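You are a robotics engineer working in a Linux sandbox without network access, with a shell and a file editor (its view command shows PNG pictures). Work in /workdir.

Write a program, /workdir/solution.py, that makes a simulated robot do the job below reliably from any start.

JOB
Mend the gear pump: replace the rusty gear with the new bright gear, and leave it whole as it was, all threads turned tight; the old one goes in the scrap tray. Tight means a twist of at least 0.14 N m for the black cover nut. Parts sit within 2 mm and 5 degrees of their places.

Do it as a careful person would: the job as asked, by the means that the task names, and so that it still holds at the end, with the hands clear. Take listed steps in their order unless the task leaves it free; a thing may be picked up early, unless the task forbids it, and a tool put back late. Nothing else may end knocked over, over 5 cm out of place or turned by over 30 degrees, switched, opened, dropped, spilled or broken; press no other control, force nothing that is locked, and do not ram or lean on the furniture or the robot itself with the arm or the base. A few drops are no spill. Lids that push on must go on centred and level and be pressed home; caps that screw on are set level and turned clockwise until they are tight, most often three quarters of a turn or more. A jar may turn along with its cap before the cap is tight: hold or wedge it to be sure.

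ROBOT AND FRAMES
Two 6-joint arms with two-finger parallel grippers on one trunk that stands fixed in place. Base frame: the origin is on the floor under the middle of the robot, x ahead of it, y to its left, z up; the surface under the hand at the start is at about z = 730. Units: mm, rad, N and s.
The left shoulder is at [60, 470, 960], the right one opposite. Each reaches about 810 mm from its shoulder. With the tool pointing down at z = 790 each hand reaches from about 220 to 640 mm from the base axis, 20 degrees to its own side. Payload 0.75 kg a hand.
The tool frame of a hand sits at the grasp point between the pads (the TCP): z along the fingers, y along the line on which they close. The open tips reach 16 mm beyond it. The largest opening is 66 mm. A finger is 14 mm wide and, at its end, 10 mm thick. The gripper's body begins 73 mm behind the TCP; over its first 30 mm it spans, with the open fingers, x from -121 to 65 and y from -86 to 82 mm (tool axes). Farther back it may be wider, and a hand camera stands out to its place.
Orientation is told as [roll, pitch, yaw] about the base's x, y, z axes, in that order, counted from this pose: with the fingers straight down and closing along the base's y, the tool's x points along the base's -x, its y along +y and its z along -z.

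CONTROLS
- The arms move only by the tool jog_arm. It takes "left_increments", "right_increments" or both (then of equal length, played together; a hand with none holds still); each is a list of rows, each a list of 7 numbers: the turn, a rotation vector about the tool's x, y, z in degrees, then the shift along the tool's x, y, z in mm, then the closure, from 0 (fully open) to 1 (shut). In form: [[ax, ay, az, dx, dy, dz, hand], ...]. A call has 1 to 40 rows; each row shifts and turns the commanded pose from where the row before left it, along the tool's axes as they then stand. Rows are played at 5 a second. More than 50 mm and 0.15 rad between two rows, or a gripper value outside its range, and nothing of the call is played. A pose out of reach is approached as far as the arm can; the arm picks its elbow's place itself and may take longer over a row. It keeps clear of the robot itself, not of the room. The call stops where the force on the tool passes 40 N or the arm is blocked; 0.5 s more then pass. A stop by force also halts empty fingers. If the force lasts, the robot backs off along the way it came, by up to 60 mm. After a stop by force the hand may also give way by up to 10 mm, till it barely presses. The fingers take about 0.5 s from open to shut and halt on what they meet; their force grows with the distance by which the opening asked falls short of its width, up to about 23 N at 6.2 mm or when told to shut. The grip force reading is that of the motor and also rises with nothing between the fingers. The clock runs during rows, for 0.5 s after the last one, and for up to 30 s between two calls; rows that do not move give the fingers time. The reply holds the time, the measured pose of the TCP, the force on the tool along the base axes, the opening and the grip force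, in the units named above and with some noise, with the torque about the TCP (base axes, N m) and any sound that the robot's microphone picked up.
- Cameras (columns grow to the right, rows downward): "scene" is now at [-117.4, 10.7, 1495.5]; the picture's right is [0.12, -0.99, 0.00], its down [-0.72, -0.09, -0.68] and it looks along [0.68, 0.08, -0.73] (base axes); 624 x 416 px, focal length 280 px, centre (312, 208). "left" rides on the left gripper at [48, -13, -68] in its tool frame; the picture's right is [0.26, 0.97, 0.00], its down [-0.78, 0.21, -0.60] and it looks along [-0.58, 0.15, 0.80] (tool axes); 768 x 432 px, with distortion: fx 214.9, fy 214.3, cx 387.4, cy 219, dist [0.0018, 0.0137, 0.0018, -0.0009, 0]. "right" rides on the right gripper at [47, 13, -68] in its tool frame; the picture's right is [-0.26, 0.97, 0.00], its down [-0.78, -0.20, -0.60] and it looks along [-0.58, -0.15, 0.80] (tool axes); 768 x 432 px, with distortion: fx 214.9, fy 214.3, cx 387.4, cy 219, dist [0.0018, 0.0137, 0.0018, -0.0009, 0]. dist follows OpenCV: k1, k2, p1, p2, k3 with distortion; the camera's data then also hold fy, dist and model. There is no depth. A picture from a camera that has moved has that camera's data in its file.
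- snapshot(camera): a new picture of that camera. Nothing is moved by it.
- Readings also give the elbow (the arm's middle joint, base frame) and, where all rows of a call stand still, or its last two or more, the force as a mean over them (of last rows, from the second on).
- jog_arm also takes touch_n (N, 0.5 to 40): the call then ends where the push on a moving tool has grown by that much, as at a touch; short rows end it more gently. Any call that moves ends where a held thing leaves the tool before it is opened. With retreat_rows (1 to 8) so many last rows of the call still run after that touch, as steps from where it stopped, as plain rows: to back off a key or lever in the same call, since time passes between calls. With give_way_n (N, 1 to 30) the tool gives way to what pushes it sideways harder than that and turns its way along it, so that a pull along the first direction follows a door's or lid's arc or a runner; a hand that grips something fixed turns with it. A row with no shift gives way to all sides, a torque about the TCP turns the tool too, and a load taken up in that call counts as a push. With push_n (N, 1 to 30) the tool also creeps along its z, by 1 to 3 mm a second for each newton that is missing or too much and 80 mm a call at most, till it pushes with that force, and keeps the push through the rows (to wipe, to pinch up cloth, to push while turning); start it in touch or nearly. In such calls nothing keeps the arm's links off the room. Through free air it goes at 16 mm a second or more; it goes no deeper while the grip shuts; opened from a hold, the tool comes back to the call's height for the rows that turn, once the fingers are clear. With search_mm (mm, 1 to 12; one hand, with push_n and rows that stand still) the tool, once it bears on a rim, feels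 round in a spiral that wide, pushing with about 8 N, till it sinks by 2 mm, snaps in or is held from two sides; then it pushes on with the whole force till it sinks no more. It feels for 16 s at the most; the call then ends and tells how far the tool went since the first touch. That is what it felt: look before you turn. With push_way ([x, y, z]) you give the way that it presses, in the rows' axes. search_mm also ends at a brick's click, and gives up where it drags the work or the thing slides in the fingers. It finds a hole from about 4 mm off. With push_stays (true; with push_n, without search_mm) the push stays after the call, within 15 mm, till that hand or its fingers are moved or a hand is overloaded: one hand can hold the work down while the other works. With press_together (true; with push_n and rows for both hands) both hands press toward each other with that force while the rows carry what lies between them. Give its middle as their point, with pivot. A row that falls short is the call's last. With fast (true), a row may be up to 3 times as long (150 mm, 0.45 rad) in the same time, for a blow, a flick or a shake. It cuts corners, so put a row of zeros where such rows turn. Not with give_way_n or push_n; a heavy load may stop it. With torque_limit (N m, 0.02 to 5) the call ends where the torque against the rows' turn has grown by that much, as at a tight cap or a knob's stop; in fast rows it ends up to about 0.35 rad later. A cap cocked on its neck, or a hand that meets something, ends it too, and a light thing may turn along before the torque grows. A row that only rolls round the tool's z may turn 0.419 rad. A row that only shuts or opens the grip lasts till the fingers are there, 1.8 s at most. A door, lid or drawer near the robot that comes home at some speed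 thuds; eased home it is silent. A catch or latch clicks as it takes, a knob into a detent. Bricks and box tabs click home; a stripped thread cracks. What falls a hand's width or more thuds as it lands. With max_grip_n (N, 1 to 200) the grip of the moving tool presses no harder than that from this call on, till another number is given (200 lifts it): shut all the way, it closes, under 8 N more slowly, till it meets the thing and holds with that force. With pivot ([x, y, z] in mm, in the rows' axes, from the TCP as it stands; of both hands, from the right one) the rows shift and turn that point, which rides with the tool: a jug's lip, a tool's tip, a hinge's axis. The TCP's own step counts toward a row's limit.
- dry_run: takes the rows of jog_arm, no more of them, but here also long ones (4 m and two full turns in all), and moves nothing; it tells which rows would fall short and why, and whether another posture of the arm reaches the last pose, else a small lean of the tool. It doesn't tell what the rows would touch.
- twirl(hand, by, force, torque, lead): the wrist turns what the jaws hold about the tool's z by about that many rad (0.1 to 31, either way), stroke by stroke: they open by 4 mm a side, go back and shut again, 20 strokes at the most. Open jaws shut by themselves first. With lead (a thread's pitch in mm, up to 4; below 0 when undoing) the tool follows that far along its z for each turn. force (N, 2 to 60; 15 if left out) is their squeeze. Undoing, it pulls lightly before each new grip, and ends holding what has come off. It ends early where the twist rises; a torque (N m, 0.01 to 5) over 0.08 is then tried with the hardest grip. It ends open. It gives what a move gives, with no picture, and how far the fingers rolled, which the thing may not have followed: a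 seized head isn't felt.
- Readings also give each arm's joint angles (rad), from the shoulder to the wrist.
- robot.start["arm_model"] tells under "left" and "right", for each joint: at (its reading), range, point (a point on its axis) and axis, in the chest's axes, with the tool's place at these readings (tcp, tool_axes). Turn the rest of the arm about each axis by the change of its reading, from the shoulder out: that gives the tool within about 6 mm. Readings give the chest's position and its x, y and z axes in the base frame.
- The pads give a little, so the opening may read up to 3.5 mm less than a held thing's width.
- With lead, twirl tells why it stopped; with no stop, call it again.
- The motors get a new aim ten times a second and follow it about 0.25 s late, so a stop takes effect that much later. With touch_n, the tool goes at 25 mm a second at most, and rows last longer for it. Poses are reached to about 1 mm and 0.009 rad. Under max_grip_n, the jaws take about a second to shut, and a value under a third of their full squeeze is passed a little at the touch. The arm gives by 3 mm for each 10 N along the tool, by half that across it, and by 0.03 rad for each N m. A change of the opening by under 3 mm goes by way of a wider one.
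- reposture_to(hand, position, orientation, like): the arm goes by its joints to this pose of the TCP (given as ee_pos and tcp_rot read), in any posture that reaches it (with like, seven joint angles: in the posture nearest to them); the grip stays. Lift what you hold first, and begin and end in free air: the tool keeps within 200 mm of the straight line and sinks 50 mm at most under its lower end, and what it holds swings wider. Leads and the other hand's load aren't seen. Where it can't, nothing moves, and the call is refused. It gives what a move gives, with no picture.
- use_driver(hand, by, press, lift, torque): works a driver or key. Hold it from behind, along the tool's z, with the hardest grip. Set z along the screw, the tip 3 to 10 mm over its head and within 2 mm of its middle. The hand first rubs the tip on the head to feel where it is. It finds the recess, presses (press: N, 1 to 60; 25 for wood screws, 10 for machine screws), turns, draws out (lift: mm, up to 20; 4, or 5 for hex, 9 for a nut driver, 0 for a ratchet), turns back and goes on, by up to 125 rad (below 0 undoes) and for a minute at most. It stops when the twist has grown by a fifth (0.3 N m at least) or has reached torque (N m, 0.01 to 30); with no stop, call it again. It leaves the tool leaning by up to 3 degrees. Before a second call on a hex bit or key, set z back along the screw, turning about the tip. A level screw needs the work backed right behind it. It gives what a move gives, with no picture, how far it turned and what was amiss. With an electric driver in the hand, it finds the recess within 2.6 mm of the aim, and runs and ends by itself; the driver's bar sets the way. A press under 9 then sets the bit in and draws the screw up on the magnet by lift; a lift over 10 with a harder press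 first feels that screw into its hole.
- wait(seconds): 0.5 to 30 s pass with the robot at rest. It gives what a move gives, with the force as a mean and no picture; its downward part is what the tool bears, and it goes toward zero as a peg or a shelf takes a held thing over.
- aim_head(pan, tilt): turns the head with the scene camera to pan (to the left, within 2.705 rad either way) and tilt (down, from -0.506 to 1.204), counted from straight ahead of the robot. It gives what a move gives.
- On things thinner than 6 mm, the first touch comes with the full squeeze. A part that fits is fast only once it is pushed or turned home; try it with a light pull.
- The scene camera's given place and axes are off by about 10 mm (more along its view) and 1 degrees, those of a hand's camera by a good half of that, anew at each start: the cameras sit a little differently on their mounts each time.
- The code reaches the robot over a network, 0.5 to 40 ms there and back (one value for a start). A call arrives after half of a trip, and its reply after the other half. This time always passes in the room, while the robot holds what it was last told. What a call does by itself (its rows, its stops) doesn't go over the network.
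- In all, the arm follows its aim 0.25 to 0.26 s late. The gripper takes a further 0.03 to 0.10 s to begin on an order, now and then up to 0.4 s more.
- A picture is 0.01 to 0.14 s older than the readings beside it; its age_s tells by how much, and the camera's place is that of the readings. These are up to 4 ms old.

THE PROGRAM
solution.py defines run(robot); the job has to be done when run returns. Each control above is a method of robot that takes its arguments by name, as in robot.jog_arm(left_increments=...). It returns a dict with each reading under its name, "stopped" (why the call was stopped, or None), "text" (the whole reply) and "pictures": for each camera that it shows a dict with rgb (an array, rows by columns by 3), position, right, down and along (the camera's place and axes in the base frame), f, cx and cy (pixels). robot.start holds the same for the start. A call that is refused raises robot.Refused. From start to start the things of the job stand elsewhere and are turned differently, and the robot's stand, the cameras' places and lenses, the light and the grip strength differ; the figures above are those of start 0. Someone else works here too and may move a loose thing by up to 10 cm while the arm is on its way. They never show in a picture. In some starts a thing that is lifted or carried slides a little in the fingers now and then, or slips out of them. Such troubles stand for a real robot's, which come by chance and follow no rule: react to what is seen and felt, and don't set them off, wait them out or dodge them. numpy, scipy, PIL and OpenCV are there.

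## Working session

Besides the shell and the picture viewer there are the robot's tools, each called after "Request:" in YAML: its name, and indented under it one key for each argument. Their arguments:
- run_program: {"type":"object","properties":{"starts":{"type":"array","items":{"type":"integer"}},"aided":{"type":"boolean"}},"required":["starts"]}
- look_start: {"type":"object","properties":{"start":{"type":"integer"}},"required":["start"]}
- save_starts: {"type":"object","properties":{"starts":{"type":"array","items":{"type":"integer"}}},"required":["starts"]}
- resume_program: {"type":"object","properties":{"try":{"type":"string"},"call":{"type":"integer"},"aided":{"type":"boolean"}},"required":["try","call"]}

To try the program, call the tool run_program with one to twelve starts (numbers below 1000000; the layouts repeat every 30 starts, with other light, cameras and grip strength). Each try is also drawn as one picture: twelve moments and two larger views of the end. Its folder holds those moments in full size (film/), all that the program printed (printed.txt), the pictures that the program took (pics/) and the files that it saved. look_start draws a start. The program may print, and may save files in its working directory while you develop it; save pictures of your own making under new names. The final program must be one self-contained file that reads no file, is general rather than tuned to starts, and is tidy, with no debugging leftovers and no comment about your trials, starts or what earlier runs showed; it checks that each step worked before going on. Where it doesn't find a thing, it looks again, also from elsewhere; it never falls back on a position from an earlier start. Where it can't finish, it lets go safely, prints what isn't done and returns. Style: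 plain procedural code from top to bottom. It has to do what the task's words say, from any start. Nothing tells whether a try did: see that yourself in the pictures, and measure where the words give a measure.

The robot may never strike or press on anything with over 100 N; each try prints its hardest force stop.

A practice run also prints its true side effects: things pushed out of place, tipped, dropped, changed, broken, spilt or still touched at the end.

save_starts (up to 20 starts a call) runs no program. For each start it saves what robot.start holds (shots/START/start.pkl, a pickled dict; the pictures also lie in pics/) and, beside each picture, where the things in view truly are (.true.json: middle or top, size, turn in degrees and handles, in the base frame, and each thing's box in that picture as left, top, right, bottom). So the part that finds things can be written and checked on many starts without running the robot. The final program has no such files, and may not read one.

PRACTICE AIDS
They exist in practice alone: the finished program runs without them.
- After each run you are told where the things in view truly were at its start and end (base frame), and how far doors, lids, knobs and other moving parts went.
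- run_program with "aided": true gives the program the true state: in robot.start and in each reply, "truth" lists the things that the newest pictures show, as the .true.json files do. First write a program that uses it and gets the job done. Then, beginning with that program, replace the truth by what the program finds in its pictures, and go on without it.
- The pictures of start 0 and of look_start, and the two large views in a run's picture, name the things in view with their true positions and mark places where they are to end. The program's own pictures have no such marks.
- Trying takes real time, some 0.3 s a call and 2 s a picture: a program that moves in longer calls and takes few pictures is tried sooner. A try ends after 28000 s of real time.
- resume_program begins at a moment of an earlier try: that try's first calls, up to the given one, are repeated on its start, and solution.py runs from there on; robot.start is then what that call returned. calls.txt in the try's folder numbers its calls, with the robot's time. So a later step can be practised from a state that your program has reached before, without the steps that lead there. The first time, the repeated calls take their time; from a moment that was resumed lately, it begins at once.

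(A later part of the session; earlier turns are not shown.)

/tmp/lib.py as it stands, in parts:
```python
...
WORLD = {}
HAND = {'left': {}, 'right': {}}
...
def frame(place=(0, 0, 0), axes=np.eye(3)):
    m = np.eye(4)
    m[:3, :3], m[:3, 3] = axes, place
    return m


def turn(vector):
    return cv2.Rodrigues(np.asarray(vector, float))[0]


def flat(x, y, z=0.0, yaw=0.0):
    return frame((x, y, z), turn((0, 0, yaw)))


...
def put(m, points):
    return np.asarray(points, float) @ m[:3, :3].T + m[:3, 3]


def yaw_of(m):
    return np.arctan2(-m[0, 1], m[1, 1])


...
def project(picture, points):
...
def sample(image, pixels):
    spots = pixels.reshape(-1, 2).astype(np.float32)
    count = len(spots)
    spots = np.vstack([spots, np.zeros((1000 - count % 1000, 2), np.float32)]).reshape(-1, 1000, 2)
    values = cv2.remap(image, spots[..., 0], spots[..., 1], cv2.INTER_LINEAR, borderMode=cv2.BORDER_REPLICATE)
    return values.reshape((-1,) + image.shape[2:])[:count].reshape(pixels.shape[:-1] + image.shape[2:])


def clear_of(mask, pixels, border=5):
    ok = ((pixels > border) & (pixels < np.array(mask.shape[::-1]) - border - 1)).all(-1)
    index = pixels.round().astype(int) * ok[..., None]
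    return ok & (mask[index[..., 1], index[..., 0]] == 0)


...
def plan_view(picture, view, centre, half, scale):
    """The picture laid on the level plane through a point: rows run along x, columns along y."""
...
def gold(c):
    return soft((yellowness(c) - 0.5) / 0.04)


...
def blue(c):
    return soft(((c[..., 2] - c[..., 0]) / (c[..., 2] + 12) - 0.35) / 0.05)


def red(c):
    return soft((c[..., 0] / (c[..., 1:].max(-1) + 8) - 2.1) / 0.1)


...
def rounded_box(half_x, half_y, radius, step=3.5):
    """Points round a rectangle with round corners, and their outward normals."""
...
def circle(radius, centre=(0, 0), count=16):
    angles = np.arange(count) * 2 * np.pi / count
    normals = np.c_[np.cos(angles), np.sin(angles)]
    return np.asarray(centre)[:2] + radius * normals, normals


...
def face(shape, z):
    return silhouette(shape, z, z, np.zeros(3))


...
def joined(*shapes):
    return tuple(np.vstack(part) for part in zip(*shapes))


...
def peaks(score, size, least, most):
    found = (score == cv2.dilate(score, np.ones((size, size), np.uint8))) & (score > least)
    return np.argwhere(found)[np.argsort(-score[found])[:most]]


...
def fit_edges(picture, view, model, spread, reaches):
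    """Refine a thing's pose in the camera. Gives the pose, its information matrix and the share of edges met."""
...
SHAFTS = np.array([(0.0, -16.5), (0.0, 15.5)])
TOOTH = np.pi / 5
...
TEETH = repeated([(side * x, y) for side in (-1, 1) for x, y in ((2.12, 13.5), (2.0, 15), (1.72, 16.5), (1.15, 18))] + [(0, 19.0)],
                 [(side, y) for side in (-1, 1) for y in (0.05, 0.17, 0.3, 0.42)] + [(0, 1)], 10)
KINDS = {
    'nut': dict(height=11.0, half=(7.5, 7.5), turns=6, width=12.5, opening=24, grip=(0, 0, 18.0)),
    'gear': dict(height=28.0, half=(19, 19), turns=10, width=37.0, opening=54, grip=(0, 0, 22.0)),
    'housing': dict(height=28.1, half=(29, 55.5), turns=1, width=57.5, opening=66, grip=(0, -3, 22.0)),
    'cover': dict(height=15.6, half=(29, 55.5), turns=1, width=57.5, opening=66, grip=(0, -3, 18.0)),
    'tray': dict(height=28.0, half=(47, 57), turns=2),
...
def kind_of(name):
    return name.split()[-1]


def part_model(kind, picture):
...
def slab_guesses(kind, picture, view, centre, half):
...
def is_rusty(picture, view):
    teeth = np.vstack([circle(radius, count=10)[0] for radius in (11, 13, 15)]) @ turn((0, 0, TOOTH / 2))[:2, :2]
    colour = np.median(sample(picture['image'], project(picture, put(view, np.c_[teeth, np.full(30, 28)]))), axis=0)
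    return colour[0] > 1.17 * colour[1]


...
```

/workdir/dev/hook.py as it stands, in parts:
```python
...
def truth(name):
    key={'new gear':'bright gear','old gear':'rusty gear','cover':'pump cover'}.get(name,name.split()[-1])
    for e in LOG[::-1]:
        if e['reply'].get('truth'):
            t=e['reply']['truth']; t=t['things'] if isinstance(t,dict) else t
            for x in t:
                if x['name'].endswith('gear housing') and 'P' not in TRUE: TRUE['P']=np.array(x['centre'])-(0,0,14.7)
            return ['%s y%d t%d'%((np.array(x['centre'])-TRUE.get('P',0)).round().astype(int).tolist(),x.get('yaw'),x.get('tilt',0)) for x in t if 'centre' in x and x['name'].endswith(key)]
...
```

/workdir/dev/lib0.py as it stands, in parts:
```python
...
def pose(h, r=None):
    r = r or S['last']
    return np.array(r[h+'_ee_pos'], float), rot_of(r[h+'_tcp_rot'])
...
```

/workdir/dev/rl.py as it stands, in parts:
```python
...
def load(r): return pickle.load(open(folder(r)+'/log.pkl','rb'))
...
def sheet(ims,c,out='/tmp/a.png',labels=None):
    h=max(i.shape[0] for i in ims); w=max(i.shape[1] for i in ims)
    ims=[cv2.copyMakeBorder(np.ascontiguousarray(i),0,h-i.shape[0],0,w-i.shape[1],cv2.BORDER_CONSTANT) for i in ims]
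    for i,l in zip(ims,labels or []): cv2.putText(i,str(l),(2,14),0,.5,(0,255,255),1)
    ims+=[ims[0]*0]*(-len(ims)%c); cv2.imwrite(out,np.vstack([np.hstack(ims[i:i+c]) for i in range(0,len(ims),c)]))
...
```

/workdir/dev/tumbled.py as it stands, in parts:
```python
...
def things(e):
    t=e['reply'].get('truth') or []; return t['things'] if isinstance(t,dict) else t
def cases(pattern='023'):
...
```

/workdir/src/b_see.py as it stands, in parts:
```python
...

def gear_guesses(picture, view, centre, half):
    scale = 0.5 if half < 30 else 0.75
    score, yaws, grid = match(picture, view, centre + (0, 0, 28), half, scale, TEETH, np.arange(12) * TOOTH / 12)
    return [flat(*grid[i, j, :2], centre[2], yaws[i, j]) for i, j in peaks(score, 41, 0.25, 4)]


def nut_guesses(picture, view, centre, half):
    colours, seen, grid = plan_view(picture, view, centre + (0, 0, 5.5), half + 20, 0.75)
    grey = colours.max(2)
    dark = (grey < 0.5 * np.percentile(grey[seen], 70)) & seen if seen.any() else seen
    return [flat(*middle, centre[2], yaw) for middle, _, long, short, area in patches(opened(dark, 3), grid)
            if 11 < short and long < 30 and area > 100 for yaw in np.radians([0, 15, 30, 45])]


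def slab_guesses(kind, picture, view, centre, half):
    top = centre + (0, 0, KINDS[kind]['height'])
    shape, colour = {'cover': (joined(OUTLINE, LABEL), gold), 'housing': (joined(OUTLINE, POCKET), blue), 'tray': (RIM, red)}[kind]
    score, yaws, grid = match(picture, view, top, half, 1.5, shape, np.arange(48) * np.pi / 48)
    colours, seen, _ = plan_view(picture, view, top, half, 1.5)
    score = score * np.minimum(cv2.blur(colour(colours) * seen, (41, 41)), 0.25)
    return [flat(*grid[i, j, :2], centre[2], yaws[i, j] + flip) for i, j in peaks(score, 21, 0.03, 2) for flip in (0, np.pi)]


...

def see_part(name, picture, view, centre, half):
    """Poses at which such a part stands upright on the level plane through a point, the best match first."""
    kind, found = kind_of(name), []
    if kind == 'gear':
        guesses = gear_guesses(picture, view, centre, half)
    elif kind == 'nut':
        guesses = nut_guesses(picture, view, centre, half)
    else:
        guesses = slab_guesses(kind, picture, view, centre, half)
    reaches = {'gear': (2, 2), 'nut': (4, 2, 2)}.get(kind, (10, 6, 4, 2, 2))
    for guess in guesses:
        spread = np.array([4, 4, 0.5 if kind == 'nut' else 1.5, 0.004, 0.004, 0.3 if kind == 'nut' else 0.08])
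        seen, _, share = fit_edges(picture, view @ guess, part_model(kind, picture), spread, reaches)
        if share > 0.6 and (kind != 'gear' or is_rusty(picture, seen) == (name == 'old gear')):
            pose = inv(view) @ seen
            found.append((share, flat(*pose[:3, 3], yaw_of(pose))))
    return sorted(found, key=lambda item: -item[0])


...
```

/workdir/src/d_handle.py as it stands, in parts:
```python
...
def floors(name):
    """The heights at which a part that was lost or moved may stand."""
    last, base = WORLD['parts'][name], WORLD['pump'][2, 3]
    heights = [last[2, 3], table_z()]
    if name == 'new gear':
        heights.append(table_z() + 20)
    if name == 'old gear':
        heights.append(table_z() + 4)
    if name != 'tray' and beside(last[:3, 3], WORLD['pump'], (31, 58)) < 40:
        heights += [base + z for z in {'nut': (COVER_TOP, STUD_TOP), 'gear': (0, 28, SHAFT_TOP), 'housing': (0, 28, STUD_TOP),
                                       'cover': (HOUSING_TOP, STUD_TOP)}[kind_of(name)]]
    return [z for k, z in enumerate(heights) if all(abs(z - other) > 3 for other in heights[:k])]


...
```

```bash
cd /workdir && python - <<'E'
import sys; sys.path.insert(0,'/workdir/dev'); from tumbled import *
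C=pickle.load(open('/tmp/cases.pkl','rb')); print([x for x in things(C[0][3][0]) if 'rusty' in x['name']])
E
```

```text
[]
```

```bash
cd /workdir && python - <<'E'
import sys; sys.path.insert(0,'/workdir/dev'); from tumbled import *
C=pickle.load(open('/tmp/cases.pkl','rb')); print([x for e in C[0][3] for x in things(e) if 'rusty' in x['name']][:1])
E
```

```text
[{'name': 'rusty gear', 'centre': [282.0, -29.0, 752.0], 'size': [38.0, 37.0, 28.0], 'yaw': -83.0, 'tilt': 90, 'foot_top_z': [734.0, 771.0]}]
```

```bash
cd /workdir && cat > /tmp/x.py <<'E'
import sys; sys.path.insert(0,'/workdir/dev'); from tumbled import *
S=lib(); S.truth=lambda n:''
C=pickle.load(open('/tmp/cases.pkl','rb'))
ims=[];lab=[]
for r,name,P,E in C:
    key={'new gear':'bright gear','old gear':'rusty gear','cover':'pump cover'}.get(name,name.split()[-1]); n=0
    T=[x for e in E for x in things(e) if x['name'].endswith(key) and 'centre' in x and np.linalg.norm(np.array(x['centre'])-P-(0,15,15))>5 and x['centre'][2]>700]
    if not T: continue
    x=T[-1]
    for e in E:
        p=pic(S,e); q=S.put(S.inv(e['tool']['left']@S.HAND['left']['mount'])@S.WORLD['pump'],np.array(x['centre'])-P); c=S.project(p,q)
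        if n<3 and q[2]>20 and S.clear_of(p['hidden'],c[None],10)[0]:
            c=c.astype(int); s=50 if 'gear' in name else 100
            im=cv2.copyMakeBorder(p['rgb'],s,s,s,s,cv2.BORDER_CONSTANT)[c[1]:c[1]+2*s,c[0]:c[0]+2*s,::-1]
            ims.append(cv2.resize(im,(170,170),interpolation=cv2.INTER_CUBIC)); lab.append('%s %d t%d'%(r[-2:],e['n'],x.get('tilt',0))); n+=1
sheet(ims,9,labels=lab)
E
python /tmp/x.py
```

```text
(no output)
```

View /tmp/a.png

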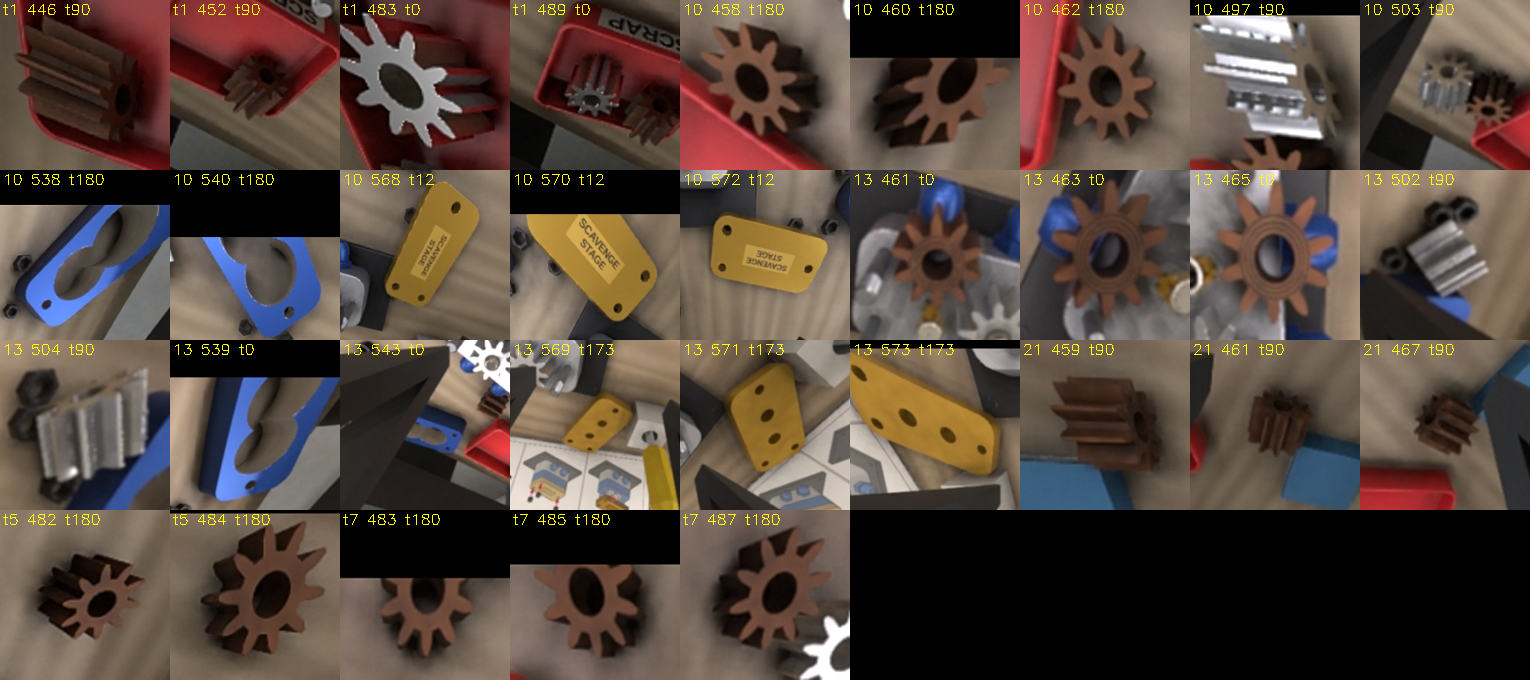

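```bash
cd /workdir && python - <<'E'
import sys; sys.path.insert(0,'/workdir/dev'); from ed import *
fun('b_see','match','''
def edge_field(colours, seen):
    """Each pixel's edge as a complex number of twice its direction; strong edges have the length 1."""
    rows, columns = np.gradient(cv2.GaussianBlur(np.log(colours + 20), (0, 0), 1.1), axis=(0, 1))
    field = ((rows + 1j * columns) ** 2).sum(2)
    return (field * seen / (abs(field) + 0.002)).astype(np.complex64)


def match(picture, view, centre, half, scale, shape, yaws):
    """How well a flat shape's outline fits the picture's edges at each place of a level plane, and at which turn."""
    size = int(norm(shape[0], axis=1).max() / scale) + 2
    colours, seen, grid = plan_view(picture, view, centre, half + size * scale, scale)
    field, scores = edge_field(colours, seen), []
    for yaw in yaws:
        spin = np.exp(1j * yaw)
        spots = shape[0] @ (1, 1j) * spin / scale
        kernel = np.zeros((2 * size + 1, 2 * size + 1), np.complex64)
        np.add.at(kernel, (spots.real.round().astype(int) + size, spots.imag.round().astype(int) + size),
                  (shape[1] @ (1, 1j) * spin) ** 2 / len(spots))
        scores.append(sum(cv2.filter2D(part(field).copy(), -1, part(kernel).copy()) for part in (np.real, np.imag)))
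    scores, inside = np.array(scores), (slice(size, -size), slice(size, -size))
    return scores.max(0)[inside], np.array(yaws)[scores.argmax(0)][inside], grid[inside]
''')
fun('b_see','gear_guesses','''
def gear_guesses(picture, view, centre, half):
    scale = 0.5 if half < 30 else 0.75
    score, yaws, grid = match(picture, view, centre + (0, 0, 28), half, scale, TEETH, np.arange(12) * TOOTH / 12)
    return [(score[i, j], flat(*grid[i, j, :2], centre[2], yaws[i, j])) for i, j in peaks(score, 41, 0.25, 4)]
''')
sub('b_see',"return [flat(*middle, centre[2], yaw) for middle","return [(area, flat(*middle, centre[2], yaw)) for middle")
sub('b_see',"""    return [flat(*grid[i, j, :2], centre[2], yaws[i, j] + flip) for i, j in peaks(score, 21, 0.03, 2) for flip in (0, np.pi)]""",
"""    return [(score[i, j], flat(*grid[i, j, :2], centre[2], yaws[i, j] + flip))
            for i, j in peaks(score, 21, 0.03, 2) for flip in (0, np.pi)]""")
sub('b_see',"def slab_guesses(kind, picture, view, centre, half):","""def guesses(kind, picture, view, centre, half):
    \"\"\"Rough poses, each with its score, at which such a part may stand on the level plane through a point.\"\"\"
    if kind in ('gear', 'nut'):
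        return (gear_guesses if kind == 'gear' else nut_guesses)(picture, view, centre, half)""")
fun('b_see','see_part','''
def refined(name, picture, view, rough, spread):
    """Those of some rough poses that the part's edges bear out, each after the share of edges met, the best first."""
    kind, found = kind_of(name), []
    for guess in rough:
        seen, _, share = fit_edges(picture, view @ guess, part_model(kind, picture), spread,
                                   {'gear': (2, 2, 2), 'nut': (4, 2, 2)}.get(kind, (10, 6, 4, 2, 2)))
        if share > 0.6 and (kind != 'gear' or is_rusty(picture, seen) == (name == 'old gear')):
            found.append((share, inv(view) @ seen))
    return sorted(found, key=lambda item: -item[0])


def see_part(name, picture, view, centre, half):
    """Poses at which a part stands upright on the level plane through a point."""
    kind = kind_of(name)
    spread = np.array([4, 4, 0.5, 0.004, 0.004, 0.3] if kind == 'nut' else [4, 4, 1.5, 0.004, 0.004, 0.08])
    rough = [pose for _, pose in guesses(kind, picture, view, centre, half)]
    return [(share, flat(*pose[:3, 3], yaw_of(pose))) for share, pose in refined(name, picture, view, rough, spread)]


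def likely_places(kind, picture, view, centre, half):
    """Where a level plane shows a slab's colour, or edges as dense as those of a gear's teeth."""
    colours, seen, grid = plan_view(picture, view, centre, half + 15, 1.0)
    if kind == 'gear':
        signs = abs(edge_field(colours, seen)) * (1 - blue(colours)) * (1 - gold(colours)) * (1 - red(colours))
    else:
        signs = (gold if kind == 'cover' else blue)(colours) * seen
    score = cv2.GaussianBlur(signs.astype(np.float32), (0, 0), KINDS[kind]['half'][1] * 0.45)
    return [grid[i, j] for i, j in peaks(score, 35, 0.25, 6 if kind == 'gear' else 2)]


def see_tumbled(name, picture, view, centre, half):
    """Poses at which a part lies askew, with its middle near the level plane through a point."""
    kind, rough = kind_of(name), []
    eye, height = inv(view)[:3, 3], KINDS[kind]['height']
    for place in likely_places(kind, picture, view, centre, half):
        for tilt in np.radians([0, 22, 45, 68, 90] if kind == 'gear' else [0, 17, 34]):
            for heading in np.linspace(0, 2 * np.pi, int(20 * np.sin(tilt)) + 1, endpoint=False):
                plane = frame(place, turn(tilt * np.array([np.cos(heading), np.sin(heading), 0]))) @ flat(0, 0, -height / 2)
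                if plane[:3, 2] @ (eye - place) > 0.45 * norm(eye - place):
                    rough += [(score, plane @ pose) for score, pose in guesses(kind, picture, view @ plane, np.zeros(3), 30)]
    rough = [pose for _, pose in sorted(rough, key=lambda item: -item[0])[:24]]
    return refined(name, picture, view, rough, np.array([5, 5, 8, 0.15, 0.15, 0.08]))


def is_face_down(picture, view):
    """Whether the cover shows the two bores of its underside."""
    bores, beside_them = (sample(picture['image'], project(picture, put(view, face(shape, 15.6)[0])))[:, 0] for shape in
                          (joined(*[circle(2.5, shaft) for shaft in SHAFTS]), rounded_box(18, 28, 0)))
    return np.percentile(bores, 70) < 0.7 * np.median(beside_them)
''')
E
cat > /tmp/x.py <<'E'
import sys,time; sys.path.insert(0,'/workdir/dev'); from tumbled import *
S=lib(); S.truth=lambda n:''
C=pickle.load(open('/tmp/cases.pkl','rb'))
for r,name,P,E in C:
    key={'new gear':'bright gear','old gear':'rusty gear','cover':'pump cover'}.get(name,name.split()[-1]); n=0
    T=[x for e in E for x in things(e) if x['name'].endswith(key) and 'centre' in x and np.linalg.norm(np.array(x['centre'])-P-(0,15,15))>5 and x['centre'][2]>700]
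    if not T or (T[-1].get('tilt',0) in (0,180) and r[-1] in '57'): continue
    x=T[-1]; c=np.array(x['centre'])-P; print(r,name,c,x['yaw'],x.get('tilt'))
    for e in E:
        p=pic(S,e); view=S.inv(e['tool']['left']@S.HAND['left']['mount'])@S.WORLD['pump']; q=S.put(view,c); u=S.project(p,q)
        if not(q[2]>20 and S.clear_of(p['hidden'],u[None],10)[0]): continue
        t=time.time(); f=S.see_tumbled(name,p,view,np.r_[c[:2]+(30,-20),S.TABLE+18],130); h=S.KINDS[S.kind_of(name)]['height']
        out=[]
        for s,m in f:
            d=S.put(m,(0,0,h/2))-c
            if all(np.linalg.norm(d-o[1])>12 for o in out): out.append((round(float(s),2),d.round(),round(np.degrees(np.arccos(m[2,2]))),bool(name=='cover' and S.is_face_down(p,view@m))))
        print('   ',e['n'],'dist',round(np.linalg.norm(q)),'%.1fs'%(time.time()-t),out[:3])
E
python /tmp/x.py
```

```text
_start1 old gear [-143.  -100.   -25.3] -83.0 90
    446 dist 214 12.7s []
    452 dist 276 12.8s [(0.82, array([-1., -1., -2.]), 90, False), (0.71, array([7., 8., 5.]), 86, False), (0.7, array([19.,  6., -3.]), 5, False)]
_start1 new gear [-158.   -67.   -29.3] 10.0 0
    483 dist 225 13.7s [(1.0, array([ 0.,  0., -1.]), 0, False), (0.68, array([-9., -6., 11.]), 74, False)]
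    489 dist 288 12.7s [(0.99, array([5., 3., 3.]), 1, False)]
start10 old gear [-153.   -85.   -33.3] 3.0 180
    458 dist 224 12.7s [(0.99, array([ 0.,  1., -1.]), 0, False), (0.69, array([-5., -2., 13.]), 50, False)]
    460 dist 238 11.5s [(0.98, array([-0.,  1., -2.]), 3, False), (0.84, array([-0., -2., 27.]), 69, False)]
    462 dist 196 12.1s [(0.98, array([-0., -0., -3.]), 5, False)]
    464 dist 292 11.5s [(0.84, array([4., 3., 3.]), 1, False), (0.77, array([-1.,  3., 25.]), 93, False), (0.72, array([-7.,  1., 10.]), 44, False)]
start10 new gear [-161.   -49.   -28.3] 116.0 90
    497 dist 234 12.0s [(0.69, array([174.,  68.,  37.]), 43, False), (0.64, array([3., 3., 7.]), 91, False)]
    503 dist 309 10.3s []
start10 housing [-177.    39.   -33.3] -129.0 180
    538 dist 250 5.7s [(0.7, array([-1.,  2., -1.]), 0, False)]
    540 dist 198 6.7s [(0.96, array([-1.,  2.,  1.]), 1, False)]
start10 cover [-62.  110.  -33.3] -12.0 12
    568 dist 221 6.2s [(0.99, array([-1.,  1., -1.]), 12, False)]
    570 dist 207 5.6s [(0.89, array([ 1.,  2., -5.]), 7, False)]
    572 dist 214 5.7s [(0.99, array([-0.,  1., -1.]), 11, False)]
    574 dist 217 6.6s [(0.91, array([ 0.,  1., -1.]), 12, False)]
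    576 dist 231 7.3s [(0.92, array([ 1.,  2., -0.]), 11, False)]
start13 old gear [-27.  -20.   14.7] -58.0 0
    461 dist 169 10.6s [(0.97, array([ 0.,  0., -2.]), 1, False)]
    463 dist 152 9.9s []
    465 dist 154 9.8s [(0.76, array([ 1.,  1., -5.]), 2, False)]
    467 dist 178 9.9s []
    469 dist 171 10.8s [(0.92, array([-1., -0., -2.]), 1, False), (0.67, array([-19.,  -8., -10.]), 57, False)]
start13 new gear [-150.   105.   -28.3] -49.0 90
    502 dist 248 10.0s []
    504 dist 214 11.0s [(0.72, array([190., -85.,  25.]), 76, False), (0.64, array([186., -91.,  11.]), 24, False), (0.63, array([183., -68.,  11.]), 39, False)]
start13 housing [-185.     5.   -33.3] -74.0 0
    539 dist 261 4.9s [(0.9, array([2., 0., 2.]), 1, False)]
    543 dist 325 3.8s [(0.83, array([4., 2., 3.]), 1, False), (0.61, array([-13.,  -5., -14.]), 40, False)]
start13 cover [ 96.   90.  -34.3] -24.0 173
    569 dist 273 8.1s [(0.73, array([ 2.,  1., -1.]), 7, True)]
    571 dist 247 8.4s [(0.72, array([ 1.,  1., -2.]), 7, True)]
    573 dist 241 5.3s [(0.74, array([ 2.,  0., -2.]), 7, True)]
    575 dist 303 6.3s [(0.72, array([ 5.,  1., -4.]), 6, True)]
    577 dist 206 5.6s [(0.74, array([2., 0., 0.]), 3, True), (0.67, array([ 2.,  3., 19.]), 21, True)]
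start21 old gear [ -12.  -181.   -28.3] -165.0 90
    459 dist 236 8.3s []
    461 dist 244 10.1s []
    467 dist 269 10.6s []
```

```bash
cd /workdir && cat >> src/b_see.py <<'E'
E
python - <<'E'
import sys; sys.path.insert(0,'/workdir/dev'); from ed import *
sub('b_see',"def is_face_down(",'''def ribbed_places(picture, view, centre, half):
    """Places that look like the ribs of a gear on its side: strength, place and direction of the ribs."""
    colours, seen, grid = plan_view(picture, view, centre, half, 0.75)
    field = edge_field(colours, seen) * (1 - blue(colours)) * (1 - gold(colours)) * (1 - red(colours))
    field = cv2.GaussianBlur(field.real, (0, 0), 10) + 1j * cv2.GaussianBlur(field.imag, (0, 0), 10)
    return [(abs(field[i, j]), grid[i, j], np.angle(-field[i, j]) / 2) for i, j in peaks(abs(field), 45, 0.3, 4)]


def is_face_down(''')
E
cat > /tmp/x.py <<'E'
import sys,time; sys.path.insert(0,'/workdir/dev'); from tumbled import *
S=lib(); S.truth=lambda n:''
C=pickle.load(open('/tmp/cases.pkl','rb'))
for r,name,P,E in C:
    key={'new gear':'bright gear','old gear':'rusty gear','cover':'pump cover'}.get(name,name.split()[-1]); n=0
    T=[x for e in E for x in things(e) if x['name'].endswith(key) and 'centre' in x and np.linalg.norm(np.array(x['centre'])-P-(0,15,15))>5 and x['centre'][2]>700]
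    if not T or T[-1].get('tilt',0)!=90: continue
    x=T[-1]; c=np.array(x['centre'])-P; print(r,name,c,x['yaw'],x.get('tilt'))
    for e in E:
        p=pic(S,e); view=S.inv(e['tool']['left']@S.HAND['left']['mount'])@S.WORLD['pump']; q=S.put(view,c); u=S.project(p,q)
        if not(q[2]>20 and S.clear_of(p['hidden'],u[None],10)[0]): continue
        f=S.ribbed_places(p,view,np.r_[c[:2]+(30,-20),S.TABLE+28],130)
        print('   ',e['n'],'dist',round(np.linalg.norm(q)),[(round(float(s),2),(g-c)[:2].round().tolist(),round(np.degrees(a))) for s,g,a in f])
E
python /tmp/x.py
```

```text
_start1 old gear [-143.  -100.   -25.3] -83.0 90
    446 dist 214 [(0.56, [-3.0, 2.0], 8), (0.55, [75.0, 26.0], -82), (0.47, [160.0, -94.0], -83), (0.46, [-100.0, -88.0], 42)]
    452 dist 276 [(0.52, [-68.0, -136.0], 89), (0.51, [87.0, 50.0], -85), (0.46, [-100.0, -130.0], 39), (0.46, [-7.0, -4.0], 9)]
start10 new gear [-161.   -49.   -28.3] 116.0 90
    497 dist 234 [(0.55, [-2.0, 4.0], 28), (0.44, [-88.0, -130.0], 44), (0.43, [51.0, -41.0], -37), (0.42, [59.0, -64.0], 88)]
    503 dist 309 [(0.67, [153.0, 110.0], -4), (0.49, [68.0, -108.0], 82), (0.49, [30.0, -21.0], 31), (0.44, [-5.0, 6.0], 25)]
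start13 new gear [-150.   105.   -28.3] -49.0 90
    502 dist 248 [(0.48, [30.0, -22.0], 54), (0.47, [1.0, -4.0], 40), (0.4, [100.0, -51.0], 89), (0.39, [96.0, 28.0], 87)]
    504 dist 214 [(0.59, [0.0, 5.0], 42), (0.59, [72.0, -150.0], -83), (0.52, [84.0, -53.0], 90), (0.45, [38.0, -150.0], -7)]
start21 old gear [ -12.  -181.   -28.3] -165.0 90
    459 dist 236 [(0.61, [-1.0, 1.0], -73), (0.43, [-37.0, -21.0], -60), (0.36, [-7.0, 30.0], 11), (0.33, [16.0, 97.0], -3)]
    461 dist 244 [(0.54, [-2.0, 1.0], -74), (0.39, [-79.0, 31.0], -41), (0.32, [25.0, 100.0], -4), (0.31, [-5.0, 32.0], 9)]
    467 dist 269 [(0.58, [-4.0, -2.0], -76), (0.57, [-98.0, 110.0], 23), (0.52, [84.0, 0.0], -78), (0.49, [-48.0, 13.0], -48)]
```

```bash
cd /workdir && python - <<'E'
import sys; sys.path.insert(0,'/workdir/dev'); from ed import *
fun('b_see','ribbed_places','''
def ribbed_places(picture, view, centre, half):
    """Places that show short parallel edges, as a gear on its side does: strength, place and direction of each."""
    colours, seen, grid = plan_view(picture, view, centre, half, 0.75)
    field = edge_field(colours, seen) * (1 - blue(colours)) * (1 - gold(colours)) * (1 - red(colours))
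    field, found = cv2.GaussianBlur(np.dstack([field.real, field.imag]).astype(np.float32), (0, 0), 10), []
    for i, j in peaks(norm(field, axis=2), 45, 0.3, 12):
        strength, heading = norm(field[i, j]), np.arctan2(*-field[i, j, ::-1]) / 2
        beyond = sample(field, (j, i) + np.outer((-38, 38), (np.sin(heading), np.cos(heading)))) @ field[i, j] / strength
        found.append((strength - max(beyond.max(), 0), grid[i, j], heading))
    return sorted(found, key=lambda item: -item[0])[:4]
''')
E
python /tmp/x.py
```

```text
_start1 old gear [-143.  -100.   -25.3] -83.0 90
    446 dist 214 [(0.56, [-3.0, 2.0], 8), (0.38, [-100.0, -88.0], 42), (0.27, [160.0, -94.0], -83), (0.04, [75.0, 26.0], -82)]
    452 dist 276 [(0.46, [-7.0, -4.0], 9), (0.22, [160.0, 46.0], 69), (0.18, [125.0, 55.0], 49), (0.17, [90.0, 5.0], 62)]
start10 new gear [-161.   -49.   -28.3] 116.0 90
    497 dist 234 [(0.55, [-2.0, 4.0], 28), (0.43, [51.0, -41.0], -37), (0.39, [59.0, -64.0], 88), (0.24, [160.0, -18.0], -40)]
    503 dist 309 [(0.47, [30.0, -21.0], 31), (0.39, [64.0, -38.0], -42), (0.33, [-5.0, 6.0], 25), (0.26, [160.0, 28.0], 37)]
start13 new gear [-150.   105.   -28.3] -49.0 90
    502 dist 248 [(0.47, [1.0, -4.0], 40), (0.41, [30.0, -22.0], 54), (0.33, [66.0, 4.0], 3), (0.25, [57.0, 83.0], -2)]
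    504 dist 214 [(0.58, [0.0, 5.0], 42), (0.28, [58.0, 4.0], -4), (0.17, [38.0, -150.0], -7), (0.09, [134.0, -83.0], 89)]
start21 old gear [ -12.  -181.   -28.3] -165.0 90
    459 dist 236 [(0.44, [-1.0, 1.0], -73), (0.36, [-7.0, 30.0], 11), (0.36, [-37.0, -21.0], -60), (0.07, [54.0, 110.0], 79)]
    461 dist 244 [(0.46, [-2.0, 1.0], -74), (0.39, [-79.0, 31.0], -41), (0.31, [-5.0, 32.0], 9), (0.02, [25.0, 100.0], -4)]
    467 dist 269 [(0.5, [-4.0, -2.0], -76), (0.4, [84.0, 0.0], -78), (0.34, [4.0, 35.0], 20), (0.07, [-81.0, -150.0], 8)]
```

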